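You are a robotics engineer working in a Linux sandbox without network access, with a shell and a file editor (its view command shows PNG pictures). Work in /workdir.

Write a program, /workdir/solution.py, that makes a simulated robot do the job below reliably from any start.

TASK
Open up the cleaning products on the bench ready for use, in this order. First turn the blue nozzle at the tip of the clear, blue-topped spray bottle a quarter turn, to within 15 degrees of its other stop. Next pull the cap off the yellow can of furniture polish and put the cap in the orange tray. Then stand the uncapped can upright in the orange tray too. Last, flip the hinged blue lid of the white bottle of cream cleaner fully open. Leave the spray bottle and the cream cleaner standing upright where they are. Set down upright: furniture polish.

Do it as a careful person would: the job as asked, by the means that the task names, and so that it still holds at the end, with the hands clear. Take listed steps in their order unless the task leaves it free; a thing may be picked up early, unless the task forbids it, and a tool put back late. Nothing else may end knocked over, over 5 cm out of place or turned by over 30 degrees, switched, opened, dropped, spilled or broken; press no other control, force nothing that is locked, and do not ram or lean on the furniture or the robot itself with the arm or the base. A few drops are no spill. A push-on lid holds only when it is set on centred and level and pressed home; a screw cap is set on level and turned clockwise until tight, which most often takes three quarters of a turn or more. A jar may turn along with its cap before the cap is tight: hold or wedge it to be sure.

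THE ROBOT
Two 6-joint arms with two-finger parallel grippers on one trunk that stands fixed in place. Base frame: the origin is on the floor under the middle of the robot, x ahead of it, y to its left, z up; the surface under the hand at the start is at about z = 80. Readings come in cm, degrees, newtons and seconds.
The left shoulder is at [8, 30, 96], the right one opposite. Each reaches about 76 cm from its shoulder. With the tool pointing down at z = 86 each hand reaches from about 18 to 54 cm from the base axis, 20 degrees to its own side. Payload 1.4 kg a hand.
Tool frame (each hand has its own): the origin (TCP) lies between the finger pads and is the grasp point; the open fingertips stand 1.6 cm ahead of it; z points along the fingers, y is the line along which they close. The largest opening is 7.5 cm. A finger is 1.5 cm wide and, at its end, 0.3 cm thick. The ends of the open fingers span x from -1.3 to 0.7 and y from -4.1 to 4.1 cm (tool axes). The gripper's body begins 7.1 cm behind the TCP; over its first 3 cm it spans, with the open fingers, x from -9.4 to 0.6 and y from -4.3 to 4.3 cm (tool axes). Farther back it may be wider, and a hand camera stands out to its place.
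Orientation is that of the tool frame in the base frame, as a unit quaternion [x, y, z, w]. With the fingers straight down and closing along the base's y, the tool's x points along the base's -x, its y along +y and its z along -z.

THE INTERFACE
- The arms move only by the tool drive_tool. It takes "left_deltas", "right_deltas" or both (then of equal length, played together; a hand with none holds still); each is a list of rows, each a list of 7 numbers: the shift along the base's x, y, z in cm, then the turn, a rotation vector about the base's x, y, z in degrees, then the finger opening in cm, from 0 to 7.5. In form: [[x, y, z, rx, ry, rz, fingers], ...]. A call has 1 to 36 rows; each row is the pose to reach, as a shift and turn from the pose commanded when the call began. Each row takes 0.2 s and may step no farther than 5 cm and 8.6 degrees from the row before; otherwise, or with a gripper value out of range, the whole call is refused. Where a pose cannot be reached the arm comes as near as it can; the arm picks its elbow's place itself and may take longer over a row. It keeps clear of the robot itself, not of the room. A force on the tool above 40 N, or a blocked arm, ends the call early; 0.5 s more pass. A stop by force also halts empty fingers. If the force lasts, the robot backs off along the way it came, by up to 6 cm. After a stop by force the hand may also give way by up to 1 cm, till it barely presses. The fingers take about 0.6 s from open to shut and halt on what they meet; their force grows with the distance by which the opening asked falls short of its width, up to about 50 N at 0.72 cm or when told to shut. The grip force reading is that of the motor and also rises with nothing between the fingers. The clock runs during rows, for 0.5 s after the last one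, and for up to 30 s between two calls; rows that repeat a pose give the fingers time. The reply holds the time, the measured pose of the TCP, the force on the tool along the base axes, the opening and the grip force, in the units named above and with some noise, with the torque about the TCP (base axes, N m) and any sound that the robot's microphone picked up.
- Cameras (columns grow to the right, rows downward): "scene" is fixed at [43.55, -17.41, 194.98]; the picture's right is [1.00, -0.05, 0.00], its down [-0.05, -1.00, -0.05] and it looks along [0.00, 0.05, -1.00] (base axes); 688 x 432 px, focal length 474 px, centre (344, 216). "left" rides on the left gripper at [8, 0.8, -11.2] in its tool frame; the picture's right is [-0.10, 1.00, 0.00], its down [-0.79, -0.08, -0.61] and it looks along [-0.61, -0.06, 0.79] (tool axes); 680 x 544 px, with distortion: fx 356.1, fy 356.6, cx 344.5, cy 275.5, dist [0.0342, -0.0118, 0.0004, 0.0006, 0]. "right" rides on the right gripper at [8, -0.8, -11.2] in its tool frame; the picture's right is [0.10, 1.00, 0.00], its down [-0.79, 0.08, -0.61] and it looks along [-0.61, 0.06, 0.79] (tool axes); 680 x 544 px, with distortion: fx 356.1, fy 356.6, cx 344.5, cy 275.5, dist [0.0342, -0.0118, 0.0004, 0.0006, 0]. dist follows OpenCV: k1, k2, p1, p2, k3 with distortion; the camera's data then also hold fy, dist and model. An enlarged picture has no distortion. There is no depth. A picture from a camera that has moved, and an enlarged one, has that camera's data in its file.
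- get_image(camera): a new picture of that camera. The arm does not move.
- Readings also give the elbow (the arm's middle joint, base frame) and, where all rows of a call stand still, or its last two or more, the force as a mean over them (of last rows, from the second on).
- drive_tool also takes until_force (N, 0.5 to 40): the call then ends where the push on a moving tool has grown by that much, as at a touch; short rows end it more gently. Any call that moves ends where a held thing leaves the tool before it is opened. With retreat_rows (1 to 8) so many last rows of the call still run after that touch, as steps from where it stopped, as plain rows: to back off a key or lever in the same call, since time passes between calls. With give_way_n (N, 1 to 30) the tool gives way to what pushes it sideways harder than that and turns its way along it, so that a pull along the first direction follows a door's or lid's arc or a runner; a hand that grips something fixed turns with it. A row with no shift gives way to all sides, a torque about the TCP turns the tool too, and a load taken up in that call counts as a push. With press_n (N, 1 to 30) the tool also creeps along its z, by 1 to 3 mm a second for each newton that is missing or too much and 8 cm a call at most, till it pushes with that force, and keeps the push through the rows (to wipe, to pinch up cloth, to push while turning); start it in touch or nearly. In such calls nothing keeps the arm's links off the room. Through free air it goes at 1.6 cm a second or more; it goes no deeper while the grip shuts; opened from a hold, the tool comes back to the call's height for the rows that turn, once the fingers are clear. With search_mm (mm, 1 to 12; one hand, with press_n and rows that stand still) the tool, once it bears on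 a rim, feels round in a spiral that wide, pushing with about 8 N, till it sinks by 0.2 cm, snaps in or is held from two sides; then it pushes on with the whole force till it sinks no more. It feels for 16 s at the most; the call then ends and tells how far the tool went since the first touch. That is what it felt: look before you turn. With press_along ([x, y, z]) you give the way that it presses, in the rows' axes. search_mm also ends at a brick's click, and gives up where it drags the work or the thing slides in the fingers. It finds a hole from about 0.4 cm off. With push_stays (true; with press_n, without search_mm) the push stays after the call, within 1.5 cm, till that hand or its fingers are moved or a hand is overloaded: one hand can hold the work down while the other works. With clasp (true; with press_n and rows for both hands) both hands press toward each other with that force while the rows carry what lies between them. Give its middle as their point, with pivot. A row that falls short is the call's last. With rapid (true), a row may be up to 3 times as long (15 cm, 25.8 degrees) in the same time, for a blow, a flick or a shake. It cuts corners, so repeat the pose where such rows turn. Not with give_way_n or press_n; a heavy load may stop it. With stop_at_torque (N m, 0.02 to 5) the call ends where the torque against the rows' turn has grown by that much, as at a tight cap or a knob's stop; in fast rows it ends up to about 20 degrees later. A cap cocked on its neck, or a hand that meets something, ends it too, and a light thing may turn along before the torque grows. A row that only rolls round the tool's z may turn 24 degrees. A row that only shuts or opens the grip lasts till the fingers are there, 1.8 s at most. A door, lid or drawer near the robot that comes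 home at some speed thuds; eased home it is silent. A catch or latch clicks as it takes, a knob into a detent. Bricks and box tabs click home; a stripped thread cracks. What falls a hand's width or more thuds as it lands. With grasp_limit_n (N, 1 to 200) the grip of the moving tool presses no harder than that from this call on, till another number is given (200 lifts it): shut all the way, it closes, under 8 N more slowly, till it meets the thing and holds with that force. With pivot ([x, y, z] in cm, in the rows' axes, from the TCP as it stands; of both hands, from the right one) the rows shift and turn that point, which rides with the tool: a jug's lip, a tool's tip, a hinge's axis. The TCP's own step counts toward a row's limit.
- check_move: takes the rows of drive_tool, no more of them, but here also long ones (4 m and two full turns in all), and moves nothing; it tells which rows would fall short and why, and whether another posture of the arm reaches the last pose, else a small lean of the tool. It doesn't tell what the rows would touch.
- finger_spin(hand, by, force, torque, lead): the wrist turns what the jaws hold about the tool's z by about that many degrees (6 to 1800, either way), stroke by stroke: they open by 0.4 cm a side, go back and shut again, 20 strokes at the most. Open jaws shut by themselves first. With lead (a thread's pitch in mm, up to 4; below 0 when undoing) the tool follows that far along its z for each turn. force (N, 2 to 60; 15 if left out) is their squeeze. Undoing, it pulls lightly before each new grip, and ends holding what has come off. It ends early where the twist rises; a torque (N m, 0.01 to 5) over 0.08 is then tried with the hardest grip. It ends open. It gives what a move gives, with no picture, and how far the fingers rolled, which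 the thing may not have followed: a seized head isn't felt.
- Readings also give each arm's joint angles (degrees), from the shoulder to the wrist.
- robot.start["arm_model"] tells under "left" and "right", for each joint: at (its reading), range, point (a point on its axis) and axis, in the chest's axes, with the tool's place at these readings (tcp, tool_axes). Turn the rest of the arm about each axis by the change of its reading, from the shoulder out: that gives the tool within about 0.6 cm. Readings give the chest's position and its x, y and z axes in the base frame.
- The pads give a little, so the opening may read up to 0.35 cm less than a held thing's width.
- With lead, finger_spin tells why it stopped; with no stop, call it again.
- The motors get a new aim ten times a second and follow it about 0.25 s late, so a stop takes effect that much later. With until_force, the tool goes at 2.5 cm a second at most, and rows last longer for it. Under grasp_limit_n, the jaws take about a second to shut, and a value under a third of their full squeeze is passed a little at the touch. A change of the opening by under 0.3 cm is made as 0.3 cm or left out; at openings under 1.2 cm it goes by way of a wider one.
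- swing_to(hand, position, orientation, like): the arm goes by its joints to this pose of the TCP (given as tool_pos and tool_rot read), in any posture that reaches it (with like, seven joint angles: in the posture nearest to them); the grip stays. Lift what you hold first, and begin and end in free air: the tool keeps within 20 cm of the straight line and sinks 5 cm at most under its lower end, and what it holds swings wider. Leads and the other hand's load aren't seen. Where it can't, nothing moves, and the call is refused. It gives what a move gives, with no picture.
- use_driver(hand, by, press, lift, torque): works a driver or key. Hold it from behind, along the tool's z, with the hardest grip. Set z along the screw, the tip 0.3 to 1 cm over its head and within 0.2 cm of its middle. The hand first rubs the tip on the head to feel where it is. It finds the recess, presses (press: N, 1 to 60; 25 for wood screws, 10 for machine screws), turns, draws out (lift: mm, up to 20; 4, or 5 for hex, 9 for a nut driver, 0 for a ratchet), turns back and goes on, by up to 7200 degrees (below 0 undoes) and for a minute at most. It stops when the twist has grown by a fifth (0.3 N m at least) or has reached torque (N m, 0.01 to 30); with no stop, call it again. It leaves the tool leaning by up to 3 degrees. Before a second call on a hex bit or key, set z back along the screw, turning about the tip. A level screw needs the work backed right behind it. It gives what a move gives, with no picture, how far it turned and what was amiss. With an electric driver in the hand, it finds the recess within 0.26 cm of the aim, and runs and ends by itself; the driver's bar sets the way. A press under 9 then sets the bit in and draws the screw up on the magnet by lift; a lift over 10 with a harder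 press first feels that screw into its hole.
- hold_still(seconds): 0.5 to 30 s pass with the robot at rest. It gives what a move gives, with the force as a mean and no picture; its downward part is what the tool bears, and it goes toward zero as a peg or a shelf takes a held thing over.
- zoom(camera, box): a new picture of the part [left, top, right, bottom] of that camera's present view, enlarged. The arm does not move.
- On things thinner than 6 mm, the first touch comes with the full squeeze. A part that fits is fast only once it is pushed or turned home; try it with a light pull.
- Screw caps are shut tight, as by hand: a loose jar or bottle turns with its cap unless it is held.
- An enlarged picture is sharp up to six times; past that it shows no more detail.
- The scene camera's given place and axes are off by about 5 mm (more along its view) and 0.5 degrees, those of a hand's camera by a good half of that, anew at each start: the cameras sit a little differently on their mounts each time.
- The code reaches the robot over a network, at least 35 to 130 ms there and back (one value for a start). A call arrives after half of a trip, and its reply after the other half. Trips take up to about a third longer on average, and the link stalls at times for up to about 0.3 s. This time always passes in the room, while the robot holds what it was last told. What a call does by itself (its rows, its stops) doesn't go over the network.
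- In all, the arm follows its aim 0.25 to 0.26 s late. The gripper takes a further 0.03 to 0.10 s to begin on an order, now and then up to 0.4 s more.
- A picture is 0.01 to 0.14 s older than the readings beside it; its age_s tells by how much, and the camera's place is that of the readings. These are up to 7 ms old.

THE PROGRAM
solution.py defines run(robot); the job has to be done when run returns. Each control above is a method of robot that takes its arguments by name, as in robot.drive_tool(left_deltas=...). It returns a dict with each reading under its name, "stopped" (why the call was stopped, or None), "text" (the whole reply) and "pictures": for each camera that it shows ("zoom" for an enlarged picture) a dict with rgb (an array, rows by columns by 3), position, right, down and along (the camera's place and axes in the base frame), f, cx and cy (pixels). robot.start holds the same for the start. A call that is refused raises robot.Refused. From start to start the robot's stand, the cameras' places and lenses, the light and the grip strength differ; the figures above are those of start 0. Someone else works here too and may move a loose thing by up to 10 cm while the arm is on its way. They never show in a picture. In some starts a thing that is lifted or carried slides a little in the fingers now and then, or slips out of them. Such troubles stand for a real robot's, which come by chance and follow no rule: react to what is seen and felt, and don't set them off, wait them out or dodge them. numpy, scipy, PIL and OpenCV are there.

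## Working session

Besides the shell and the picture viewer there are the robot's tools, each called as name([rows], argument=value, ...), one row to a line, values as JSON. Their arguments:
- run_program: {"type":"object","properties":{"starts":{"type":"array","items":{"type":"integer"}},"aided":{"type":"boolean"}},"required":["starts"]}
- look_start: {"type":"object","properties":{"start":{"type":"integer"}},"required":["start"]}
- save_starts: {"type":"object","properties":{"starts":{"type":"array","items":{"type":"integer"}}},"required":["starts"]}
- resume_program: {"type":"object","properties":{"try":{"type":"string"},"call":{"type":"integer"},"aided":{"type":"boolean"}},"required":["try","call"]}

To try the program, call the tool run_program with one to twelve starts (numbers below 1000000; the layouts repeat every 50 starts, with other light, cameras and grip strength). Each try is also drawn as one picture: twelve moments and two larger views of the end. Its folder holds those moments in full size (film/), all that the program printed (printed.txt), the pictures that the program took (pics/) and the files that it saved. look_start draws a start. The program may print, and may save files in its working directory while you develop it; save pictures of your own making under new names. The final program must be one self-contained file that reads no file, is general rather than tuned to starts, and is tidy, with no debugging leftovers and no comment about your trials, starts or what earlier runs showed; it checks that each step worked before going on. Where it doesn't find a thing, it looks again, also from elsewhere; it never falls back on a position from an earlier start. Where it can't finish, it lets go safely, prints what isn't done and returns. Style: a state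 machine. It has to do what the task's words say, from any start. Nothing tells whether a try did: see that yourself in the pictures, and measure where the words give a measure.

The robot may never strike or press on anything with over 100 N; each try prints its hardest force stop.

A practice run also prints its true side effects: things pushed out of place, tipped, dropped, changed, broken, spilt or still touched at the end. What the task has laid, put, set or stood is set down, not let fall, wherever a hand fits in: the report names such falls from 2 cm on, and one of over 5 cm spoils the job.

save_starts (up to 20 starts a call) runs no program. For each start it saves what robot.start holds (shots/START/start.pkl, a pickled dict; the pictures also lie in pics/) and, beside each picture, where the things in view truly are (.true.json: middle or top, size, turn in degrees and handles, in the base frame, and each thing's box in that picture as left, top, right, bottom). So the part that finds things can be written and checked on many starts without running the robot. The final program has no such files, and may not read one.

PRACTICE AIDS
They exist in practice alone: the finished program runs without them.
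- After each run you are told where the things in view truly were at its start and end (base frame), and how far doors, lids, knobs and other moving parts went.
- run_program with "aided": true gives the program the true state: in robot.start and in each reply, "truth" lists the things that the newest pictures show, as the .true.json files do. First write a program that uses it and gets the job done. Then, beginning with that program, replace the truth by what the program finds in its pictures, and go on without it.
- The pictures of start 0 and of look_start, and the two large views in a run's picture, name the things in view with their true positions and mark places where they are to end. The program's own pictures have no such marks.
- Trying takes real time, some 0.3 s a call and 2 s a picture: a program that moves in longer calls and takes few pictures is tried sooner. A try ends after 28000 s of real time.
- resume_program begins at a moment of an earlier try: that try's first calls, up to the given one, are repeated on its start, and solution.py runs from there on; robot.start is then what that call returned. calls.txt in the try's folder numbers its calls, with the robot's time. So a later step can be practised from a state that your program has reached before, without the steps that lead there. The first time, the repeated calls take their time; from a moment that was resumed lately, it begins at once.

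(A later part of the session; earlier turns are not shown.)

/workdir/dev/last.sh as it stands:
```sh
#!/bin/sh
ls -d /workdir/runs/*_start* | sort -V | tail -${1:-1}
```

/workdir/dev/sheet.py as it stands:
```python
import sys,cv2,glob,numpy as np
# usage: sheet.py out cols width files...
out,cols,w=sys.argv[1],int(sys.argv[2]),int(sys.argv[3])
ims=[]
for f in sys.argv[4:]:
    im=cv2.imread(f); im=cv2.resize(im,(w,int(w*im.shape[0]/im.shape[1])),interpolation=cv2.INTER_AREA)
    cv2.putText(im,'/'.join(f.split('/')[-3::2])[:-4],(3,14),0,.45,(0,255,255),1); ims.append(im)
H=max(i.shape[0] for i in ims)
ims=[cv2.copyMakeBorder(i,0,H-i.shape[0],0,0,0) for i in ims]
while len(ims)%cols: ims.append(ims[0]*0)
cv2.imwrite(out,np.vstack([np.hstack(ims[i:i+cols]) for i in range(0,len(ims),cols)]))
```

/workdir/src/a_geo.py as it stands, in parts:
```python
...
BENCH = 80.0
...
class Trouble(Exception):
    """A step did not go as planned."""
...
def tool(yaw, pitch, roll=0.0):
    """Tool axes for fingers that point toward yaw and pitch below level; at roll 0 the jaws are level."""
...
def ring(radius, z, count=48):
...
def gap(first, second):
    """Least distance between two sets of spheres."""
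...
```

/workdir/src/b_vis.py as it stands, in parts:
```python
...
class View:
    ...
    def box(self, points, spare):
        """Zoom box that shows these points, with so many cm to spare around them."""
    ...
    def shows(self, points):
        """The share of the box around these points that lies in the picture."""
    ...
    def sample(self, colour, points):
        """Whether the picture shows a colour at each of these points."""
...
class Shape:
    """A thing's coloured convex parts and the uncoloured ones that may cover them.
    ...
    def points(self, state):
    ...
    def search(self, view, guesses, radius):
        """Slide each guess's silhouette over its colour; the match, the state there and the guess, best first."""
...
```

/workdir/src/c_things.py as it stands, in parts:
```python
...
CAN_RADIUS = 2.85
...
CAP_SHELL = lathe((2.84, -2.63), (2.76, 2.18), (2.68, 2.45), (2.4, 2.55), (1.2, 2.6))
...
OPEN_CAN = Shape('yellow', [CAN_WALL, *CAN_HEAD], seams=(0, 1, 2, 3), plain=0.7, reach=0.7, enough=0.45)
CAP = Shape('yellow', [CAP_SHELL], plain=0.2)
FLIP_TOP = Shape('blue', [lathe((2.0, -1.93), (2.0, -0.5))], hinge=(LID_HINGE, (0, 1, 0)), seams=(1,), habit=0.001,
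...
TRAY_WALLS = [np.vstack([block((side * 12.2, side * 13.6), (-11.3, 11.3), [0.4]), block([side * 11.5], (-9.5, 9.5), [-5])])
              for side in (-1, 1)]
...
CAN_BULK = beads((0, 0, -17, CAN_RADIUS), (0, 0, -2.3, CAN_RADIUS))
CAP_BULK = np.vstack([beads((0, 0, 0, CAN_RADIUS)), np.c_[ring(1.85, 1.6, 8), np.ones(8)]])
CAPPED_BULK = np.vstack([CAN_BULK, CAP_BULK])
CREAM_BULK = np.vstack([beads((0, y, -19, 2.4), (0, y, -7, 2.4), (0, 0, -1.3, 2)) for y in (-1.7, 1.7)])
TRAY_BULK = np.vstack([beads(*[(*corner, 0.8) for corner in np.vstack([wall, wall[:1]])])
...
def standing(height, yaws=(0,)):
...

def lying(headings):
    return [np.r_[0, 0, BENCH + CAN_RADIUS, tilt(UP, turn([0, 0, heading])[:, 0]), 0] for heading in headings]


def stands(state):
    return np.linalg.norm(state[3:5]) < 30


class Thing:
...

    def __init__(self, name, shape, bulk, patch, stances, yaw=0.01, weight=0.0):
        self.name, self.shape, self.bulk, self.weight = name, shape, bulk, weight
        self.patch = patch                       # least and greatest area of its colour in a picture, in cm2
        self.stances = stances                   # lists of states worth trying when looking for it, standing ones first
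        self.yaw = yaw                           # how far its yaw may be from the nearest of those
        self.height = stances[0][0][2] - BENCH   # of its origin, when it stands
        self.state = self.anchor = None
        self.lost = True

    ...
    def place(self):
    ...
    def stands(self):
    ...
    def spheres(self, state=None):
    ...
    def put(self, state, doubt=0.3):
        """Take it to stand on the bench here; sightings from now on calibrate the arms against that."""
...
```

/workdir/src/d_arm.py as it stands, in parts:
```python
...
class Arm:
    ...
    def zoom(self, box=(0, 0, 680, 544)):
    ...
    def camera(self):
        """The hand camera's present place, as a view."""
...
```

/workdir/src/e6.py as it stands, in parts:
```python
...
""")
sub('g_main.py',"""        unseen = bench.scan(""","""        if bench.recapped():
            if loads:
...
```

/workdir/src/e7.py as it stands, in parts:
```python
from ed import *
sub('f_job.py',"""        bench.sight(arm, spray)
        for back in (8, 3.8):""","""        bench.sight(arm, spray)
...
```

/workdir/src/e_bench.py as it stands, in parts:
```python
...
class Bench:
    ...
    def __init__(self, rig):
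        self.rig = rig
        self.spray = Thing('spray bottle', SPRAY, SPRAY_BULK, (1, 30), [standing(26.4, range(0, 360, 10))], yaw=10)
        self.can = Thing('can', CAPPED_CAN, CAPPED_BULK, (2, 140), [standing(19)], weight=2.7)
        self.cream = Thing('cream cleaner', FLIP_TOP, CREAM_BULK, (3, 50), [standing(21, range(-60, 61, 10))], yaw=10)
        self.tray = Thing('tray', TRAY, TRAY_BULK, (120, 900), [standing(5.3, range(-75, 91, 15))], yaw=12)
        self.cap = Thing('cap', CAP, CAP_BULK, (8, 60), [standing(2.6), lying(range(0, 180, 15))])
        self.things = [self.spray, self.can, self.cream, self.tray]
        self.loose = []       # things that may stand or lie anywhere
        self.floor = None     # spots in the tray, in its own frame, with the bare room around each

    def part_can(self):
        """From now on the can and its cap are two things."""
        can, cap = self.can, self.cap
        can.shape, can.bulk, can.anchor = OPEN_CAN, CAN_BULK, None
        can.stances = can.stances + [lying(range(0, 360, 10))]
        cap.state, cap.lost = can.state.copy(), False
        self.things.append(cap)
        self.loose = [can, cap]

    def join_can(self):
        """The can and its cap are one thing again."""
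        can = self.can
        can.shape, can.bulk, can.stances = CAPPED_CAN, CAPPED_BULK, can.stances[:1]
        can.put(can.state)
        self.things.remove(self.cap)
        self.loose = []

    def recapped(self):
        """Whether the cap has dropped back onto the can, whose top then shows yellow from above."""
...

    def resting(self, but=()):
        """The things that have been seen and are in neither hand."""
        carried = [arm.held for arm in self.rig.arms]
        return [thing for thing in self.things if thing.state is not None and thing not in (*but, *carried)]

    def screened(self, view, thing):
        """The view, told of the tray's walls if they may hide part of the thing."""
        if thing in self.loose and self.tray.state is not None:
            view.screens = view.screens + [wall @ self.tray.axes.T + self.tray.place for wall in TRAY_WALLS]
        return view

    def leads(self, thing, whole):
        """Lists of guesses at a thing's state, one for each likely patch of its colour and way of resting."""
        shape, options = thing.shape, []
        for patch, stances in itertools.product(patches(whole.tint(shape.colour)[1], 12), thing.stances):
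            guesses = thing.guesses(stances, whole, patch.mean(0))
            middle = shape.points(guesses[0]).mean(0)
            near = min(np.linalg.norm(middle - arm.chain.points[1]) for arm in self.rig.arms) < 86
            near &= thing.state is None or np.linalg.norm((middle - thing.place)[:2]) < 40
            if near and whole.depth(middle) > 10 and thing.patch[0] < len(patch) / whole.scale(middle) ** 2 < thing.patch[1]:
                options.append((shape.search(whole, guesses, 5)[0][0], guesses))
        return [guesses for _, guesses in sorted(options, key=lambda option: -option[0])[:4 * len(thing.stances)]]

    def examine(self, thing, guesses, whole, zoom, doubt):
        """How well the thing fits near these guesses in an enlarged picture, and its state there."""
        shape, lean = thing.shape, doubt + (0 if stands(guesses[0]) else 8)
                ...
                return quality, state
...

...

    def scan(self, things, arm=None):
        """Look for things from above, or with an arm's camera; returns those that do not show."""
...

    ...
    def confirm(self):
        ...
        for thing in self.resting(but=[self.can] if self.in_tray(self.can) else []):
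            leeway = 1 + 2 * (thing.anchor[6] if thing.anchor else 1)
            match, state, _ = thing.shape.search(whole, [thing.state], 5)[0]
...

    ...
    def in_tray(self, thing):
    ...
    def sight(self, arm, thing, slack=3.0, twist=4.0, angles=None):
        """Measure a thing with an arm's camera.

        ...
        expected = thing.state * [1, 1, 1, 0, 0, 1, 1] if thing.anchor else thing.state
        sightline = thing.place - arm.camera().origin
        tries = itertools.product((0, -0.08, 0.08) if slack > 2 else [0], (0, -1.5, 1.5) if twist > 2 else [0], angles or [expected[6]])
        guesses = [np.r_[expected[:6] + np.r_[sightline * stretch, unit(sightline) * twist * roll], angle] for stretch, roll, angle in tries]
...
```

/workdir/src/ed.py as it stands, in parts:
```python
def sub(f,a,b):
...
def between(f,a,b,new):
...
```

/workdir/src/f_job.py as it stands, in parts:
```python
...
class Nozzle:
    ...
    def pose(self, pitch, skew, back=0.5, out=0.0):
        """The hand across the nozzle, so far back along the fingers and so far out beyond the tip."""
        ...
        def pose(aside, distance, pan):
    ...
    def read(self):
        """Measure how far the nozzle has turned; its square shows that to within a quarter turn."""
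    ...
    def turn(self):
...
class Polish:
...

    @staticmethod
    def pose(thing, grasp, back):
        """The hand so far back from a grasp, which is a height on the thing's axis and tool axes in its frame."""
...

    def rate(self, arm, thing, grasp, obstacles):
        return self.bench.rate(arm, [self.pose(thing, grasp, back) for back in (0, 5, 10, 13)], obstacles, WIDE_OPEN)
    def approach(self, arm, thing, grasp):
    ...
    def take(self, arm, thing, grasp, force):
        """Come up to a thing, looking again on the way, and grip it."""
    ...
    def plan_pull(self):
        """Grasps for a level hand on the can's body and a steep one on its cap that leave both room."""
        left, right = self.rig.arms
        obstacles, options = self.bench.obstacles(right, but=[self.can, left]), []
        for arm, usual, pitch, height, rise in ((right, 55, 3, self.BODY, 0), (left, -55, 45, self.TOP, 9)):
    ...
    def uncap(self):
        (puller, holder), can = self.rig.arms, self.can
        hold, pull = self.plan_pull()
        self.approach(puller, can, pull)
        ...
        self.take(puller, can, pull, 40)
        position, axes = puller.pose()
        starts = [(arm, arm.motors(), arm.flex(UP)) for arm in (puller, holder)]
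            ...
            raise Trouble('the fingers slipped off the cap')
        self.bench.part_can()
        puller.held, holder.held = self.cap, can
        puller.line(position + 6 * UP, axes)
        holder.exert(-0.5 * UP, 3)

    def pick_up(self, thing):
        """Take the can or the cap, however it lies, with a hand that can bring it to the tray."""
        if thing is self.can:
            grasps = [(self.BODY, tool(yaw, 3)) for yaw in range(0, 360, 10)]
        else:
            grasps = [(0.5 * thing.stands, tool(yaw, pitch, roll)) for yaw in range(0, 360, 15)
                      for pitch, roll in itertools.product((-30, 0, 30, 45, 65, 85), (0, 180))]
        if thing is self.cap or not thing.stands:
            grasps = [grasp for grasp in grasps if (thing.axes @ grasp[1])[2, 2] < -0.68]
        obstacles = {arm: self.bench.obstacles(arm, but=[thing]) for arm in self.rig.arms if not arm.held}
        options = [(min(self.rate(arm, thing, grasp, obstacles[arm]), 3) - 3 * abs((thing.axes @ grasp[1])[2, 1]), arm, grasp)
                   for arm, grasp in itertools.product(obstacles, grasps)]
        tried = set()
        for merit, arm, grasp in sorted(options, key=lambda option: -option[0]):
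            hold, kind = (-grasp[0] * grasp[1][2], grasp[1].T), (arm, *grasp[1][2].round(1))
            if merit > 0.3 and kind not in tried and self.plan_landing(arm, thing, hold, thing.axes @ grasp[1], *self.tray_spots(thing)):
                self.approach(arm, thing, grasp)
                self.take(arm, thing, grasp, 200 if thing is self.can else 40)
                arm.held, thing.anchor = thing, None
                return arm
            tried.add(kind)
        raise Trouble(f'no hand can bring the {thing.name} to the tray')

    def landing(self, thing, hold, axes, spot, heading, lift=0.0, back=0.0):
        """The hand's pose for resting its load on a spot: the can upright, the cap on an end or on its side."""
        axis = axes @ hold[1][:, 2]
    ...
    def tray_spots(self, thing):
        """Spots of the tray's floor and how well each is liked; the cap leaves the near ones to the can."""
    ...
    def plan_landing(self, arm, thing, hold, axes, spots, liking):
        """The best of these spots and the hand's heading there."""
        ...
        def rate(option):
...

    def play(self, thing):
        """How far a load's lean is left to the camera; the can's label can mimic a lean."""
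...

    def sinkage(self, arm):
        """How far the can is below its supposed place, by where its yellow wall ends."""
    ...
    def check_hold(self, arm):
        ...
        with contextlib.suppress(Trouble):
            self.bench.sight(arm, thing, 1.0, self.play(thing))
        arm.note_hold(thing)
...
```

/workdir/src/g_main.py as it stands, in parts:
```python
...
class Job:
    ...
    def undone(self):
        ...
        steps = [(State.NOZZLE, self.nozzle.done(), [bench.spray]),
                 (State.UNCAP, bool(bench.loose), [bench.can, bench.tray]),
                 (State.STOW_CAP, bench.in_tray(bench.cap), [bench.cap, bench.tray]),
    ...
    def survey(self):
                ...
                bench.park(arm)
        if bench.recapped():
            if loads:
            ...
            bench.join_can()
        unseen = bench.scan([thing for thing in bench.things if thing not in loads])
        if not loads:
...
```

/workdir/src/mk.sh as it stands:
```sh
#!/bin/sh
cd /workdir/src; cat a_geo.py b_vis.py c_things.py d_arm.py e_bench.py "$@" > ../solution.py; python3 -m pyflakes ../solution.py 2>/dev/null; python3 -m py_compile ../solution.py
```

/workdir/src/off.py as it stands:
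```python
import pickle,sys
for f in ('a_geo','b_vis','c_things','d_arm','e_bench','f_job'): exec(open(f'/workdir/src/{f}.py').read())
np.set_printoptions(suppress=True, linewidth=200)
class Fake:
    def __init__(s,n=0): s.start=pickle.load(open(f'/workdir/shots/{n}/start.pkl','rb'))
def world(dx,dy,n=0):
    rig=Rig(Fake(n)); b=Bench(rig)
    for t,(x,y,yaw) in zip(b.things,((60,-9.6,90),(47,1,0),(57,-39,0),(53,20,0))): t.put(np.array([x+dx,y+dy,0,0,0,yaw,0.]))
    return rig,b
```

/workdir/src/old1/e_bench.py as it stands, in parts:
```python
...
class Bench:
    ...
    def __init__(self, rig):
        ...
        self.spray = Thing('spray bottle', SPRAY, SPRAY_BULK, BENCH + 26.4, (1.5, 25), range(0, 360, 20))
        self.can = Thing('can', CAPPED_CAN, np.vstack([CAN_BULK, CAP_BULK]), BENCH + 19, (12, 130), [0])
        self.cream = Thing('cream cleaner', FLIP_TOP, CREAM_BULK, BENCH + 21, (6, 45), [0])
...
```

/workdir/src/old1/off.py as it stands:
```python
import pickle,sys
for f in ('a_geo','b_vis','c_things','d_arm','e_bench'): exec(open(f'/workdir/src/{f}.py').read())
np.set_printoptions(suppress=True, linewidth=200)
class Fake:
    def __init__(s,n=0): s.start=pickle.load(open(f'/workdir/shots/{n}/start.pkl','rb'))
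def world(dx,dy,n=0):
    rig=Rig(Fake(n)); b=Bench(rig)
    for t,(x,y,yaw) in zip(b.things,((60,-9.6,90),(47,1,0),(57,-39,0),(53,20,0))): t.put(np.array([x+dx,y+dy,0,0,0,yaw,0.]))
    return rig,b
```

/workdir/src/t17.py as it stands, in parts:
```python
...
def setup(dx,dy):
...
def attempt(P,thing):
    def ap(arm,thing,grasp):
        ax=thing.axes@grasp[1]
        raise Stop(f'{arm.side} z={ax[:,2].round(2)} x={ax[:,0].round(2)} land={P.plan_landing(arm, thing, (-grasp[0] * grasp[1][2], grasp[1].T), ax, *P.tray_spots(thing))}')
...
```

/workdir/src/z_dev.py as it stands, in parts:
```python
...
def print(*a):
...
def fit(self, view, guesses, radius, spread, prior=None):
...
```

run_program(starts=[1000,2031,5003,6009], aided=true)

```text
start 1000: the program ran to its end; ended at 200 s after 207 calls; force stops 0; side effects: none; picture: runs/039_start1000/film.png
truly, at the start (base frame, cm): blue nozzle middle [60.0, -9.6, 106.4], turned to 0.0 degrees (shut 0.0, open 90.0); furniture polish can middle [47.0, 1.0, 89.7], turned -90.0 degrees; tray top [53.0, 20.0, 80.4], turned 0.0 degrees; cream cleaner flip lid middle [57.0, -39.0, 101.0], turned to -0.0 degrees (shut 0.0, open 150.0); plastic tray middle [53.0, 20.0, 82.6], turned 0.0 degrees; cream cleaner middle [57.0, -39.0, 90.3], turned -90.0 degrees; checked cloth middle [58.4, 21.0, 80.7], its own corners [[64.6, 27.7, 80.9], [64.2, 28.0, 81.0], [64.4, 26.2, 81.3], [63.9, 26.1, 81.3]], 26% lying open; blue-topped spray bottle middle [60.0, -15.0, 90.7], turned -90.0 degrees; spray head middle [60.0, -14.8, 94.1], turned -90.0 degrees; lid middle [47.0, 1.0, 99.0], turned -90.0 degrees; blue trigger middle [60.0, -9.5, 102.8], turned to -0.0 degrees (shut 0.0, open 30.0); top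 drawer middle [64.0, 37.0, 68.6], slid to 0.0 (shut 0.0, open 47.5); second drawer middle [64.0, 37.0, 56.4], slid to 0.0 (shut 0.0, open 47.5); sponge middle [84.0, -31.0, 81.6]
truly, at the end (base frame, cm): blue nozzle middle [60.0, -9.6, 106.4], turned to 0.0 degrees (shut 0.0, open 90.0); furniture polish can middle [46.8, 15.0, 90.1], turned -90.0 degrees; tray top [53.0, 20.0, 80.4], turned 0.0 degrees; cream cleaner flip lid middle [57.0, -39.0, 101.0], turned to -0.0 degrees (shut 0.0, open 150.0); cream cleaner middle [57.0, -39.0, 90.3], turned -90.0 degrees; spray head middle [60.0, -14.8, 94.1], turned -90.0 degrees; lid middle [47.0, 22.0, 83.0], turned -61.0 degrees; blue trigger middle [60.0, -9.5, 102.8], turned to -0.0 degrees (shut 0.0, open 30.0); blue-topped spray bottle middle [60.0, -15.0, 90.7], turned -90.0 degrees
truly, parts that move: blue nozzle turns from 0 (shut) to 90 (open) degrees: 0 at the start, 0 to 0 on the way, 0 at the end; cream cleaner flip lid turns from 0 (shut) to 150 (open) degrees: -0 at the start, -0 to -0 on the way, -0 at the end; blue trigger turns from 0 (shut) to 30 (open) degrees: -0 at the start, -0 to -0 on the way, -0 at the end; top drawer slides from 0 (shut) to 475 (open) mm: 0 at the start, 0 to 0 on the way, 0 at the end; second drawer slides from 0 (shut) to 475 (open) mm: 0 at the start, 0 to 0 on the way, 0 at the end

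start 2031: the program ran to its end; ended at 161 s after 168 calls; force stops 0; side effects: none; picture: runs/039_start2031/film.png
truly, at the start (base frame, cm): blue nozzle middle [65.0, 0.4, 106.4], turned to 0.0 degrees (shut 0.0, open 90.0); furniture polish can middle [52.0, 11.0, 89.7], turned -90.0 degrees; tray top [58.0, 30.0, 80.4], turned 0.0 degrees; cream cleaner flip lid middle [62.0, -29.0, 101.0], turned to -0.0 degrees (shut 0.0, open 150.0); plastic tray middle [58.0, 30.0, 82.6], turned 0.0 degrees; cream cleaner middle [62.0, -29.0, 90.3], turned -90.0 degrees; lid middle [52.0, 11.0, 99.0], turned -90.0 degrees; checked cloth middle [63.4, 31.0, 80.7], its own corners [[69.6, 37.7, 80.9], [69.2, 38.0, 81.0], [69.4, 36.2, 81.3], [68.9, 36.1, 81.3]], 26% lying open; blue-topped spray bottle middle [65.0, -5.0, 90.7], turned -90.0 degrees; spray head middle [65.0, -4.8, 94.1], turned -90.0 degrees; top drawer middle [69.0, 47.0, 68.6], slid to 0.0 (shut 0.0, open 47.5); blue trigger middle [65.0, 0.5, 102.8], turned to -0.0 degrees (shut 0.0, open 30.0)
truly, at the end (base frame, cm): blue nozzle middle [65.0, 0.4, 106.4], turned to 0.0 degrees (shut 0.0, open 90.0); furniture polish can middle [52.5, 25.6, 90.1], turned -89.0 degrees; tray top [58.0, 30.0, 80.4], turned 0.0 degrees; cream cleaner flip lid middle [62.0, -29.0, 101.0], turned to -0.0 degrees (shut 0.0, open 150.0); lid middle [53.7, 33.5, 83.0], turned -104.0 degrees; cream cleaner middle [62.0, -29.0, 90.3], turned -90.0 degrees; plastic tray middle [58.0, 30.0, 82.6], turned 0.0 degrees
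truly, parts that move: blue nozzle turns from 0 (shut) to 90 (open) degrees: 0 at the start, 0 to 0 on the way, 0 at the end; cream cleaner flip lid turns from 0 (shut) to 150 (open) degrees: -0 at the start, -0 to -0 on the way, -0 at the end; top drawer slides from 0 (shut) to 475 (open) mm: 0 at the start, 0 to 0 on the way, 0 at the end; blue trigger turns from 0 (shut) to 30 (open) degrees: -0 at the start, -0 to -0 on the way, -0 at the end; second drawer slides from 0 (shut) to 475 (open) mm: 0 at the start, 0 to 0 on the way, 0 at the end; third drawer slides from 0 (shut) to 475 (open) mm: 0 at the start, 0 to 0 on the way, 0 at the end

start 5003: the program ran to its end; ended at 266 s after 284 calls; force stops 0; side effects: none; picture: runs/039_start5003/film.png
truly, at the start (base frame, cm): blue nozzle middle [65.0, -4.6, 106.4], turned to 0.0 degrees (shut 0.0, open 90.0); furniture polish can middle [52.0, 6.0, 89.7], turned -90.0 degrees; tray top [58.0, 25.0, 80.4], turned 0.0 degrees; cream cleaner flip lid middle [62.0, -34.0, 101.0], turned to -0.0 degrees (shut 0.0, open 150.0); plastic tray middle [58.0, 25.0, 82.6], turned 0.0 degrees; cream cleaner middle [62.0, -34.0, 90.3], turned -90.0 degrees; checked cloth middle [63.4, 26.0, 80.7], its own corners [[69.6, 32.7, 80.9], [69.2, 33.0, 81.0], [69.4, 31.2, 81.3], [68.9, 31.1, 81.3]], 26% lying open; lid middle [52.0, 6.0, 99.0], turned -90.0 degrees; blue-topped spray bottle middle [65.0, -10.0, 90.7], turned -90.0 degrees; spray head middle [65.0, -9.8, 94.1], turned -90.0 degrees; top drawer middle [69.0, 42.0, 68.6], slid to 0.0 (shut 0.0, open 47.5); blue trigger middle [65.0, -4.5, 102.8], turned to -0.0 degrees (shut 0.0, open 30.0)
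truly, at the end (base frame, cm): blue nozzle middle [65.0, -4.6, 106.4], turned to 0.0 degrees (shut 0.0, open 90.0); furniture polish can middle [52.1, 6.0, 89.7], turned -90.0 degrees; tray top [58.0, 25.0, 80.4], turned 0.0 degrees; cream cleaner flip lid middle [62.0, -34.0, 101.0], turned to -0.0 degrees (shut 0.0, open 150.0); cream cleaner middle [62.0, -34.0, 90.3], turned -90.0 degrees
truly, parts that move: blue nozzle turns from 0 (shut) to 90 (open) degrees: 0 at the start, 0 to 0 on the way, 0 at the end; cream cleaner flip lid turns from 0 (shut) to 150 (open) degrees: -0 at the start, -0 to -0 on the way, -0 at the end; top drawer slides from 0 (shut) to 475 (open) mm: 0 at the start, 0 to 0 on the way, 0 at the end; blue trigger turns from 0 (shut) to 30 (open) degrees: -0 at the start, -0 to -0 on the way, -0 at the end

start 6009: the program ran to its end; ended at 127 s after 169 calls; force stops 0; side effects: none; picture: runs/039_start6009/film.png
truly, at the start (base frame, cm): blue nozzle middle [55.0, 0.4, 106.4], turned to 0.0 degrees (shut 0.0, open 90.0); furniture polish can middle [42.0, 11.0, 89.7], turned -90.0 degrees; tray top [48.0, 30.0, 80.4], turned 0.0 degrees; cream cleaner flip lid middle [52.0, -29.0, 101.0], turned to -0.0 degrees (shut 0.0, open 150.0); plastic tray middle [48.0, 30.0, 82.6], turned 0.0 degrees; checked cloth middle [53.4, 31.0, 80.7], its own corners [[59.6, 37.7, 80.9], [59.2, 38.0, 81.0], [59.4, 36.2, 81.3], [58.9, 36.1, 81.3]], 26% lying open; cream cleaner middle [52.0, -29.0, 90.3], turned -90.0 degrees; lid middle [42.0, 11.0, 99.0], turned -90.0 degrees; blue-topped spray bottle middle [55.0, -5.0, 90.7], turned -90.0 degrees; blue trigger middle [55.0, 0.5, 102.8], turned to -0.0 degrees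 (shut 0.0, open 30.0); spray head middle [55.0, -4.8, 94.1], turned -90.0 degrees; measuring jug middle [82.5, 25.0, 87.2], turned 110.0 degrees
truly, at the end (base frame, cm): blue nozzle middle [55.0, 0.4, 106.4], turned to 0.0 degrees (shut 0.0, open 90.0); furniture polish can middle [42.1, 11.0, 89.7], turned -90.0 degrees; tray top [48.0, 30.0, 80.4], turned 0.0 degrees; cream cleaner flip lid middle [52.0, -29.0, 101.0], turned to -0.0 degrees (shut 0.0, open 150.0); cream cleaner middle [52.0, -29.0, 90.3], turned -90.0 degrees; plastic tray middle [48.0, 30.0, 82.6], turned 0.0 degrees; lid middle [42.7, 17.4, 87.6], turned -91.0 degrees; checked cloth middle [53.4, 31.0, 80.7], its own corners [[59.6, 37.7, 80.9], [59.2, 38.0, 81.0], [59.4, 36.2, 81.3], [58.9, 36.1, 81.3]], 26% lying open; spray head middle [55.0, -4.8, 94.1], turned -90.0 degrees
truly, parts that move: blue nozzle turns from 0 (shut) to 90 (open) degrees: 0 at the start, 0 to 0 on the way, 0 at the end; cream cleaner flip lid turns from 0 (shut) to 150 (open) degrees: -0 at the start, -0 to -0 on the way, -0 at the end; blue trigger turns from 0 (shut) to 30 (open) degrees: -0 at the start, -0 to -0 on the way, -0 at the end
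```

```bash
cd /workdir; python3 dev/brief.py 4
```

```text
039_start1000 <DEV mode 1 /workdir/runs/039_start1000> |UNCAP |STOW_CAP |STOW_CAN <DEV slid 5.5> <Could not stand the can upright in the tray: the can has slid down in the fingers.> |RECOVER |UNLOAD |STOW_CAN minq CAPPED:0.72 CAP:0.8 OPEN_C:0.61
039_start2031 <DEV mode 2 /workdir/runs/039_start2031> |UNCAP |STOW_CAP |STOW_CAN <STOPPED stopped in row 3 (right hand): the held thing left the tool; the commanded pose is now the measured one> <Could not stand the can upright in the tray: a move was stopped: stopped in row 3 (right hand): the held thing left the tool; the > |RECOVER |STOW_CAN minq CAPPED:0.73 CAP:0.85 OPEN_C:0.62
039_start5003 <DEV mode 5 /workdir/runs/039_start5003> |UNCAP |STOW_CAP <DEV dropped> <Could not put the cap in the tray: DEV left the tool.> |RECOVER |UNLOAD |UNCAP <Could not pull the cap off the can: the can is not where it was.> |RECOVER |UNCAP <Could not pull the cap off the can: the can is not where it was.> |RECOVER |UNCAP <Could not pull the cap off the can: the can is not where it was.> |RECOVER |UNCAP <Could not pull the cap off the can: the can is not where it was.> |RECOVER <Not done: pull the cap off the can.> <Not done: put the cap in the tray.> <Not done: stand the can upright in the tray.> minq CAPPED:0.47 CAP:0.9 OPEN_C:0.66
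039_start6009 <DEV mode 6 /workdir/runs/039_start6009> |UNCAP |STOW_CAP <DEV dropped> <Could not put the cap in the tray: DEV left the tool.> |RECOVER |UNLOAD |STOW_CAP <Could not put the cap in the tray: no hand can bring the cap to the tray.> |RECOVER |STOW_CAP <Could not put the cap in the tray: no hand can bring the cap to the tray.> |RECOVER |STOW_CAP <Could not put the cap in the tray: no hand can bring the cap to the tray.> |RECOVER |STOW_CAP <Could not put the cap in the tray: no hand can bring the cap to the tray.> |RECOVER <Not done: put the cap in the tray.> <Not done: stand the can upright in the tray.> minq CAPPED:0.66 CAP:0.85 OPEN_C:0.62
```

```bash
cd /workdir; awk '/DEV dropped/{f=1} f' runs/039_start5003/out.txt | grep -v '^   T$' | cut -c1-170 | head -40; grep -B3 'DEV dropped' runs/039_start5003/out.txt; echo; grep -B2 -A32 'DEV dropped' runs/039_start6009/out.txt | grep -v '^   T$' | cut -c1-170
```

```text
DEV dropped
Could not put the cap in the tray: DEV left the tool.
STATE RECOVER
STATE SURVEY
STATE UNLOAD
  sinkage -0.0
  fit16 OPEN_CAN right q 0.66 [51.62  6.22 98.96  0.11  0.13  0.    0.  ] d [-0.01 -0.19 -0.06  0.02  0.24  0.    0.  ]
  check_hold [51.6  6.2 99.   0.1  0.1  0.   0. ]
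  release 
   T can=[52.1, 6.0, 89.7]/0
  fit17 CAP scene q 0.56 [51.74  6.29 82.28 -0.    0.    0.    0.  ]
  fit18 CAP scene q 0.37 [ 48.78   3.8   82.94 -85.17  23.15   0.     0.  ]
  fit19 CAP scene q 0.54 [49.01  3.42 82.49 -0.    0.02  0.    0.  ]
STATE SURVEY
  fit20 SPRAY scene q 0.91 [ 64.62  -4.26 106.04   0.01  -0.03  89.86   0.  ]
  fit21 CAPPED_CAN scene q 0.54 [51.26  6.9  98.88 -0.05  0.01 -0.    0.  ]
  fit22 CAPPED_CAN scene q 0.53 [51.46  8.03 99.05 -0.    0.05  0.    0.  ]
  fit23 CAPPED_CAN scene q 0.49 [ 83.85 -15.91  98.8   -0.03   0.01   0.     0.  ]
  fit24 FLIP_TOP scene q 0.93 [ 61.51 -33.93 100.07  -0.    -0.    -1.6   -0.  ]
  fit25 TRAY scene q 0.98 [57.7  25.4  84.72  0.01  0.   -0.25  0.  ]
  fit26 CAPPED_CAN scene q 0.50 [51.26  6.95 99.1  -0.01 -0.08 -0.    0.  ]
  fit27 CAPPED_CAN scene q 0.51 [49.9   6.79 97.65 -0.05  0.04  0.    0.  ]
  fit28 CAPPED_CAN scene q 0.49 [ 82.84 -13.97  98.98  -0.    -0.01  -0.     0.  ]
  fit29 CAPPED_CAN left q 0.58 [52.02  7.08 97.86  0.29 -0.43  0.    0.  ]
  fit30 CAPPED_CAN left q 0.53 [44.48 11.54 98.5  -0.18 -1.    0.    0.  ]
  fit31 CAPPED_CAN left q 0.49 [ 57.01 -20.32  98.98  -0.41  -0.45   0.     0.  ]
  fit32 CAPPED_CAN left q 0.51 [31.58 16.4  98.53  0.03 -0.08  0.    0.  ]
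  fit33 CAPPED_CAN right q 0.61 [52.58  6.3  98.55  0.24  0.3   0.    0.  ]
STATE UNCAP
  plan_pull [55, -45]
  fit34 CAPPED_CAN left q 0.48 [51.46  7.   99.25 -0.25 -0.97 -0.04  0.  ] d [-1.13  0.7   0.25 -0.25 -0.97 -0.04  0.  ]
Could not pull the cap off the can: the can is not where it was.
STATE RECOVER
STATE SURVEY
  fit35 SPRAY scene q 0.91 [ 64.62  -4.25 106.05   0.01  -0.02  89.85   0.  ]
  fit36 CAPPED_CAN scene q 0.50 [51.46  7.99 98.88 -0.01  0.04  0.    0.  ]
  fit37 CAPPED_CAN scene q 0.50 [49.93  6.81 97.82 -0.03 -0.   -0.    0.  ]
  fit38 CAPPED_CAN scene q 0.46 [ 82.64 -13.91  98.46  -0.    -0.03  -0.     0.  ]
  fit39 FLIP_TOP scene q 0.93 [ 61.51 -33.92 100.09  -0.    -0.    -1.71  -0.  ]
  fit40 TRAY scene q 0.98 [57.7  25.4  84.72  0.01  0.   -0.25  0.  ]
  check_hold [ 51.9   6.1 107.4  -1.5  -2.9   0.    0. ]
   T
   T can=[52.1, 6.0, 89.8]/0 cap=[51.1, 7.2, 99.3]/22
DEV dropped

  plan_landing (array([41.06363129, 32.73715052, 80.4       ]), np.float64(-5.063510303240683))
   T cap=[42.7, 17.4, 87.6]/34
DEV dropped
Could not put the cap in the tray: DEV left the tool.
STATE RECOVER
STATE SURVEY
  fit19 SPRAY scene q 0.91 [ 54.13   0.05 106.21  -0.03   0.07  89.75  -0.  ]
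  fit20 FLIP_TOP scene q 0.91 [ 51.03 -29.49 100.09  -0.     0.    -1.13  -0.  ]
  fit21 TRAY scene q 0.92 [47.05 29.72 85.   -0.02  0.12 -0.53  0.  ]
  fit22 TRAY scene q 0.92 [47.05 29.73 84.98 -0.03  0.08 -0.54  0.  ]
  fit23 CAP scene q 0.45 [41.8  18.92 82.62  0.   -0.01  0.    0.  ]
  fit24 CAP scene q 0.34 [ 41.74  19.18  83.12 -24.24  89.21   0.     0.  ]
  fit25 CAP scene q 0.45 [41.8  18.92 82.61  0.   -0.01  0.    0.  ]
STATE UNLOAD
  sinkage 0.2
  fit26 OPEN_CAN right q 0.62 [41.21 10.81 98.92  0.46  0.42  0.02  0.  ] d [ 0.14 -0.01 -0.14  0.09  0.35  0.02  0.  ]
  check_hold [41.2 10.8 98.9  0.5  0.4 -0.   0. ]
  release 
   T can=[42.1, 11.0, 89.7]/0
  fit27 OPEN_CAN scene q 0.80 [41.16 10.7  99.05  0.31  0.34  0.    0.  ]
  fit28 OPEN_CAN scene q 0.80 [41.16 10.71 99.01  0.29  0.34  0.    0.  ]
STATE SURVEY
  fit29 SPRAY scene q 0.91 [ 54.13   0.04 106.24  -0.03   0.07  89.76  -0.  ]
  fit30 OPEN_CAN scene q 0.79 [41.16 10.7  99.04  0.3   0.34  0.    0.  ]
  fit31 FLIP_TOP scene q 0.91 [ 51.03 -29.49 100.11  -0.     0.    -1.16  -0.  ]
  fit32 TRAY scene q 0.92 [47.05 29.71 85.   -0.01  0.12 -0.53  0.  ]
  fit33 TRAY scene q 0.92 [47.05 29.73 84.99 -0.02  0.09 -0.53  0.  ]
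  fit34 CAP scene q 0.45 [41.81 18.91 82.61  0.   -0.01  0.    0.  ]
  fit35 CAP scene q 0.33 [42.   19.11 83.08 -4.62 96.29  0.    0.  ]
  fit36 CAP scene q 0.45 [41.81 18.91 82.62  0.   -0.01  0.    0.  ]
```

```bash
cd /workdir; a=$(grep -B1 -m1 'not where' runs/039_start5003/out.txt | head -1 | sed 's/ *fit\([0-9]*\).*/\1/'); ls runs/039_start5003/film runs/039_start6009/film | head -40; python3 dev/sheet.py pics/s.png 3 450 runs/039_start5003/fit$a.jpg $(ls runs/039_start5003/film/* | tail -2) $(ls runs/039_start6009/film/* | tail -2) $(ls runs/039_start6009/fit*.jpg | tail -1)
```

```text
runs/039_start5003/film:
00_0s.png
01_84s.png
02_132s.png
03_167s.png
04_188s.png
05_204s.png
06_225s.png
07_231s.png
08_236s.png
09_245s.png
10_257s.png
11_266s.png

runs/039_start6009/film:
00_0s.png
01_11s.png
02_41s.png
03_59s.png
04_72s.png
05_82s.png
06_102s.png
07_112s.png
08_116s.png
09_120s.png
10_124s.png
11_127s.png
```

View /workdir/pics/s.png

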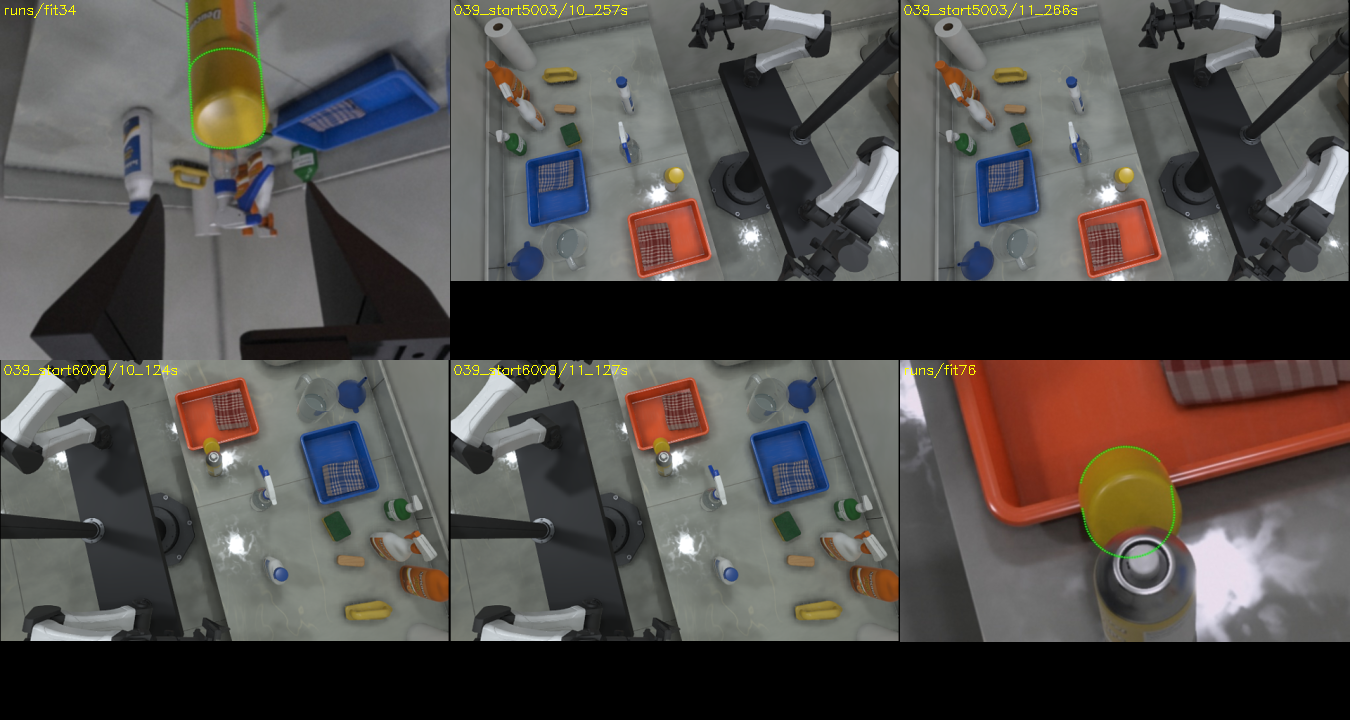

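```bash
cd /workdir/src; cat > e8.py <<'E'
from ed import *
f='c_things.py'
sub(f,"CAP = Shape('yellow', [CAP_SHELL], plain=0.2)","CAP = Shape('yellow', [CAP_SHELL], plain=0.2, enough=0.5)")
sub(f,"CAPPED_BULK = np.vstack([CAN_BULK, CAP_BULK])\n","")
between(f,"def lying(","def stands(","""def leaning(height, lean, headings):
    return [np.r_[0, 0, BENCH + height, lean * turn([0, 0, heading])[:, 1], 0] for heading in headings]


def tumbled(height):
    return standing(height) + leaning(height, 28, range(0, 360, 45)) + leaning(height, 60, range(0, 360, 45))


""")
sub(f,"yaw=0.01, weight=0.0):","yaw=0.01, weight=0.0, wobble=1.0):")
sub(f,"""        self.height = stances""","""        self.wobble = wobble                     # how many times less sure its lean is than that of other things
        self.height = stances""")
f='e_bench.py'
sub(f,"CAPPED_CAN, CAPPED_BULK,","CAPPED_CAN, np.vstack([CAN_BULK, CAP_BULK]),")
sub(f,"""(8, 60), [standing(2.6), lying(range(0, 180, 15))])""","""(6, 60), wobble=5,
                         stances=[standing(2.6), leaning(CAN_RADIUS, 90, range(0, 180, 15)), tumbled(7), tumbled(19.5)])""")
between(f,"    def part_can(self):","    def resting(",'''    def part_can(self):
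        """From now on the can and its cap are two things."""
        can, cap = self.can, self.cap
        can.shape, can.bulk = OPEN_CAN, CAN_BULK
        can.stances += [leaning(CAN_RADIUS, 90, range(0, 360, 10))]
        cap.state, cap.lost = can.state.copy(), False
        self.things.append(cap)
        self.loose = [can, cap]

    def crowns(self, cap, can):
        """Whether a cap in the one state sits on a can in the other."""
        return stands(can) and np.linalg.norm((cap - can)[:3] / [2.5, 2.5, 6]) < 1

    def capped(self):
        """Whether the cap is on the can, be it still or again."""
        return not self.loose or self.cap in self.resting() and self.crowns(self.cap.state, self.can.state)

''')
between(f,"    def screened(","    def leads(",'''    def screened(self, view, thing):
        """The view, told of what may hide part of a loose thing."""
        if thing in self.loose:
            others = [other.shape.points(other.state) for other in self.loose if other is not thing and not other.lost]
            view.screens = view.screens + others + [wall @ self.tray.axes.T + self.tray.place for wall in TRAY_WALLS]
        return view

''')
between(f,"    def examine(","    def scan(",'''    def plausible(self, thing, state, view, doubt):
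        """Whether the thing can be in this state, given the picture and the other things."""
        others = [other for other in self.things if other is not thing and other.state is not None and not other.lost]
        if thing is self.cap:
            if view.sample('yellow', ring(1.7, 0) @ view.axes + state[:3]).mean() < 0.5:
                return False
            others = [other for other in others if other is not self.can or not self.crowns(state, other.state)]
        return view.shows(thing.shape.points(state)) > 0.55 and all(
            gap(thing.spheres(state), other.spheres()) > -1.5 - doubt / 2 for other in others)

    def examine(self, thing, guesses, whole, zoom, doubt):
        """How well the thing fits near these guesses in an enlarged picture, and its state there."""
        shape, lean = thing.shape, doubt + (8 if thing is self.cap or not stands(guesses[0]) else 0)
        likely = guesses + [state for _, state, _ in shape.search(whole, guesses, 6)[:6]]
        view = self.screened(zoom(whole.box(np.vstack([shape.points(state) for state in likely]), 2)), thing)
        for state, quality, _ in shape.fit(view, guesses, 6, [6, 6, max(doubt, 1.5), lean, lean, thing.yaw, 0.01]):
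            if self.plausible(thing, state, view, doubt):
                return quality, state
        return 0.0, None

    def spot(self, thing, whole, zoom, doubt):
        """The thing's state as a camera shows it, or None; doubt is that about the camera's aim."""
        best = 0.0, None
        if thing.state is not None and whole.shows(thing.shape.points(thing.state)) > 0.5:
            best = self.examine(thing, [thing.state], whole, zoom, doubt)
        for guesses in self.leads(thing, whole) if best[0] < self.CONVINCING + 0.1 * thing.lost else []:
            best = max(best, self.examine(thing, guesses, whole, zoom, doubt), key=lambda fit: fit[0])
            if best[0] > self.CONVINCING + 0.1:
                break
        return best[1] if best[0] > self.CONVINCING else None

    def note(self, thing, state, doubt):
        thing.state, thing.anchor, thing.lost = state, None, False
        if thing not in self.loose or thing is self.can and thing.stands and not self.in_tray(thing):
            thing.put(state, doubt)
        else:
            state[2] += max(0, BENCH - thing.shape.points(state)[:, 2].min())

''')
sub(f,"""        sightline = thing.place - arm.camera().origin
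""","""        sightline, twist = thing.place - arm.camera().origin, twist * thing.wobble
""")
sub(f,"(0, -1.5, 1.5) if twist > 2 else [0]","(0, -1.5, 1.5) if twist > 2 else [0]")
f='f_job.py'
between(f,"    @staticmethod\n    def pose(thing","    def rate(self, arm, thing",'''    def pose(self, thing, grasp, back):
        """The hand so far back from a grasp, which is a height above the thing's origin and the tool's axes.

        Both lean along with the can, but not with the cap, which the jaws set right.
        """
        frame = thing.axes if thing is self.can else np.eye(3)
        axes = frame @ grasp[1]
        return thing.place + grasp[0] * frame[:, 2] - back * axes[:, 2], axes

''')
sub(f,"but=[self.can, left])","but=[self.can, self.cap, left])")
between(f,"        hold, pull = self.plan_pull()","        position, axes = puller.pose()",'''        top = self.cap if self.bench.loose else can
        hold, pull = self.plan_pull()
        self.approach(puller, top, pull)
        if not holder.held:
            self.approach(holder, can, hold)
            self.take(holder, can, hold, 200)
            can.put(can.state, doubt=0.6)
            self.bench.sight(puller, top)
        self.take(puller, top, pull, 40)
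''')
sub(f,"""        self.bench.part_can()
        puller.held, holder.held = self.cap, can
""","""        if top is can:
            self.bench.part_can()
        puller.held, holder.held, can.anchor = self.cap, can, None
""")
between(f,"    def pick_up(","    def landing(",'''    def pick_up(self, thing):
        """Take the can or the cap, however it lies, with a hand that can bring it to the tray."""
        if thing is self.can:
            grasps = [(self.BODY, tool(yaw, 3)) for yaw in range(0, 360, 10)]
        else:
            grasps = [(0.5, tool(yaw, pitch)) for yaw in range(0, 360, 10) for pitch in (45, 60, 75, 88)]
        obstacles, options = {arm: self.bench.obstacles(arm, but=[thing]) for arm in self.rig.arms if not arm.held}, []
        for arm, grasp in itertools.product(obstacles, grasps):
            position, axes = self.pose(thing, grasp, 0)
            askew = abs(axes[:, 1] @ thing.axes[:, 2]) + abs(axes[2, 1])
            if askew < 0.35 and axes[2, 2] < 0:
                hold = axes.T @ (thing.place - position), axes.T @ thing.axes
                options.append((min(self.rate(arm, thing, grasp, obstacles[arm]), 3) - 3 * askew, arm, grasp, hold, axes))
        tried = set()
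        for merit, arm, grasp, hold, axes in sorted(options, key=lambda option: -option[0]):
            kind = arm, *hold[1][:, 2].round(1)
            if merit > 0.2 and kind not in tried and self.plan_landing(arm, thing, hold, axes, *self.tray_spots(thing)):
                self.approach(arm, thing, grasp)
                self.take(arm, thing, grasp, 200 if thing is self.can else 40)
                arm.held, thing.anchor = thing, None
                return arm
            tried.add(kind)
        raise Trouble(f'no hand can bring the {thing.name} to the tray')

''')
between(f,"    def play(","    def sinkage(","")
sub(f,"1.0, self.play(thing))","1.0, 1.5)")
f='g_main.py'
between(f,"        if bench.recapped():","        unseen = bench.scan(","")
sub(f,"bool(bench.loose)","not bench.capped()")
E
python3 e8.py; sed -i 's/if thing.anchor else 1)$/if thing.anchor else 1)/' e_bench.py; ./mk.sh f_job.py g_main.py z_dev.py z_fault.py
cat > t18.py <<'E'
exec(open('/workdir/src/t17.py').read().split("if __name__")[0])
for dx,dy in ((0,0),(5,0),(-5,10),(5,10)):
    rig,b,P=setup(dx,dy)
    for off,lean in (((6,5,2.6),(0,0)),((-2,-8,2.85),(90,0)),((-2,-8,2.85),(0,90)),((6,3,2.85),(63,63)),((0.7,6.4,7.6),(34,0))):
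        b.cap.state=np.r_[b.can.place[:2]+off[:2],80+off[2],lean,0,0]
        print(dx,dy,off,lean,attempt(P,b.cap))
E
sed -i 's/ax=thing.axes@grasp\[1\]/pos,ax=P.pose(thing,grasp,0)/; s/(-grasp\[0\] \* grasp\[1\]\[2\], grasp\[1\].T)/(ax.T@(thing.place-pos),ax.T@thing.axes)/' t17.py; python3 t18.py | cut -c1-170
```

```text
0 0 (6, 5, 2.6) (0, 0) no hand can bring the cap to the tray 1.7s
0 0 (-2, -8, 2.85) (90, 0) right z=[ 0.    0.71 -0.71] x=[-0.   -0.71 -0.71] land=(array([48. , 18. , 80.4]), np.float64(29.999999999999986)) 3.8s
0 0 (-2, -8, 2.85) (0, 90) no hand can bring the cap to the tray 0.4s
0 0 (6, 3, 2.85) (63, 63) no hand can bring the cap to the tray 0.4s
0 0 (0.7, 6.4, 7.6) (34, 0) no hand can bring the cap to the tray 11.0s
5 0 (6, 5, 2.6) (0, 0) no hand can bring the cap to the tray 1.8s
5 0 (-2, -8, 2.85) (90, 0) right z=[ 0.    0.71 -0.71] x=[-0.   -0.71 -0.71] land=(array([51. , 16. , 80.4]), np.float64(29.999999999999986)) 6.7s
5 0 (-2, -8, 2.85) (0, 90) no hand can bring the cap to the tray 0.5s
5 0 (6, 3, 2.85) (63, 63) no hand can bring the cap to the tray 0.4s
5 0 (0.7, 6.4, 7.6) (34, 0) no hand can bring the cap to the tray 9.8s
-5 10 (6, 5, 2.6) (0, 0) no hand can bring the cap to the tray 1.8s
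-5 10 (-2, -8, 2.85) (90, 0) no hand can bring the cap to the tray 23.8s
-5 10 (-2, -8, 2.85) (0, 90) no hand can bring the cap to the tray 0.4s
-5 10 (6, 3, 2.85) (63, 63) no hand can bring the cap to the tray 0.4s
-5 10 (0.7, 6.4, 7.6) (34, 0) no hand can bring the cap to the tray 11.2s
5 10 (6, 5, 2.6) (0, 0) no hand can bring the cap to the tray 1.6s
5 10 (-2, -8, 2.85) (90, 0) no hand can bring the cap to the tray 20.0s
5 10 (-2, -8, 2.85) (0, 90) no hand can bring the cap to the tray 0.4s
5 10 (6, 3, 2.85) (63, 63) no hand can bring the cap to the tray 0.4s
5 10 (0.7, 6.4, 7.6) (34, 0) no hand can bring the cap to the tray 5.6s
```

```bash
cd /workdir/src; cat > t19.py <<'E'
exec(open('/workdir/src/t17.py').read().split("if __name__")[0])
from multiprocessing import Pool
def job(a):
    (dx,dy),away,lean,x,y=a
    rig,b,P=setup(dx,dy)
    b.cap.state=np.r_[b.can.place[:2]+[x,y],82.8,lean,0,0]
    if away: b.can.state[:2]+=[0,-20]
    if min(gap(b.cap.spheres(),o.spheres()) for o in b.things if o is not b.cap)<0: return '.'
    r=attempt(P,b.cap); return {'l':'L','r':'R','n':'x'}[r[0]]
xs,ys=(12,8,4,0,-4),(8,4,0,-4,-8,-12)
with Pool(os.cpu_count()) if (os:=__import__('os')) else None as pool:
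  for d in ((0,0),(5,5),(-5,10)):
    cases=[(away,lean) for away in (0,1) for lean in ((0,0),(90,0),(0,90),(63,63),(63,-63))]
    R=np.array(pool.map(job,[(d,a,l,x,y) for x in xs for a,l in cases for y in ys])).reshape(len(xs),len(cases),len(ys))
    print(d)
    for row in R: print('  '.join(''.join(c) for c in row))
E
nproc; time python3 t19.py
```

```text
2
Still running in the background as job /tmp/bash_jobs.1000/c8b726e2c8d1 (pid 6884).
```

```bash
cat /tmp/bash_jobs.1000/c8b726e2c8d1/stdout; kill -- -$(cat /tmp/bash_jobs.1000/c8b726e2c8d1/pid)
```

```text
2
```

```bash
cd /workdir/src; cat > t19.py <<'E'
import os; os.environ['OMP_NUM_THREADS']='1'; os.environ['OPENBLAS_NUM_THREADS']='1'
exec(open('/workdir/src/t17.py').read().split("if __name__")[0])
from multiprocessing import Pool
def job(a):
    (dx,dy),away,lean,x,y=a
    rig,b,P=setup(dx,dy); P.plan_landing=lambda *a: True
    b.cap.state=np.r_[b.can.place[:2]+[x,y],82.8,lean,0,0]
    if min(gap(b.cap.spheres(),o.spheres()) for o in b.things if o is not b.cap)<-0.5: return '.'
    if away: b.can.state[:2]+=[0,-120]
    s=''
    for a in rig.arms:
        o=[k for k in rig.arms if k is not a][0]; o.held=b.cream; o.hold=(np.zeros(3),np.eye(3))
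        s+='x' if attempt(P,b.cap)[0]=='n' else a.side[0]; o.held=None
    return {'xx':'x','lx':'L','xr':'R','lr':'B'}[s]
xs,ys=(10,5,0,-5),(4,0,-6,-12)
with Pool(2) as pool:
  for d in ((0,5),):
    cases=[(away,lean) for away in (0,1) for lean in ((0,0),(90,0),(0,90),(63,63),(63,-63))]
    R=np.array(pool.map(job,[(d,a,l,x,y) for x in xs for a,l in cases for y in ys])).reshape(len(xs),len(cases),len(ys))
    print(d)
    for row in R: print('  '.join(''.join(c) for c in row))
E
time timeout 400 python3 t19.py
```

```text
(0, 5)
LLB.  xLx.  xxx.  xxx.  xxx.  BBB.  xLx.  xBB.  xLL.  xBx.
x.xB  x.xx  x.xB  x.xx  x.xx  B.BB  B.Bx  x.BB  x.BB  x.Bx
..RB  ..RR  ..xB  ..xB  ..xR  ..BB  ..BB  ..BB  ..BB  ..BR
x.BB  x.RB  x.BB  x.xB  x.BR  B.BB  B.BB  x.BB  L.BB  B.BR
real	0m53.800s
user	1m43.159s
sys	0m0.712s
```

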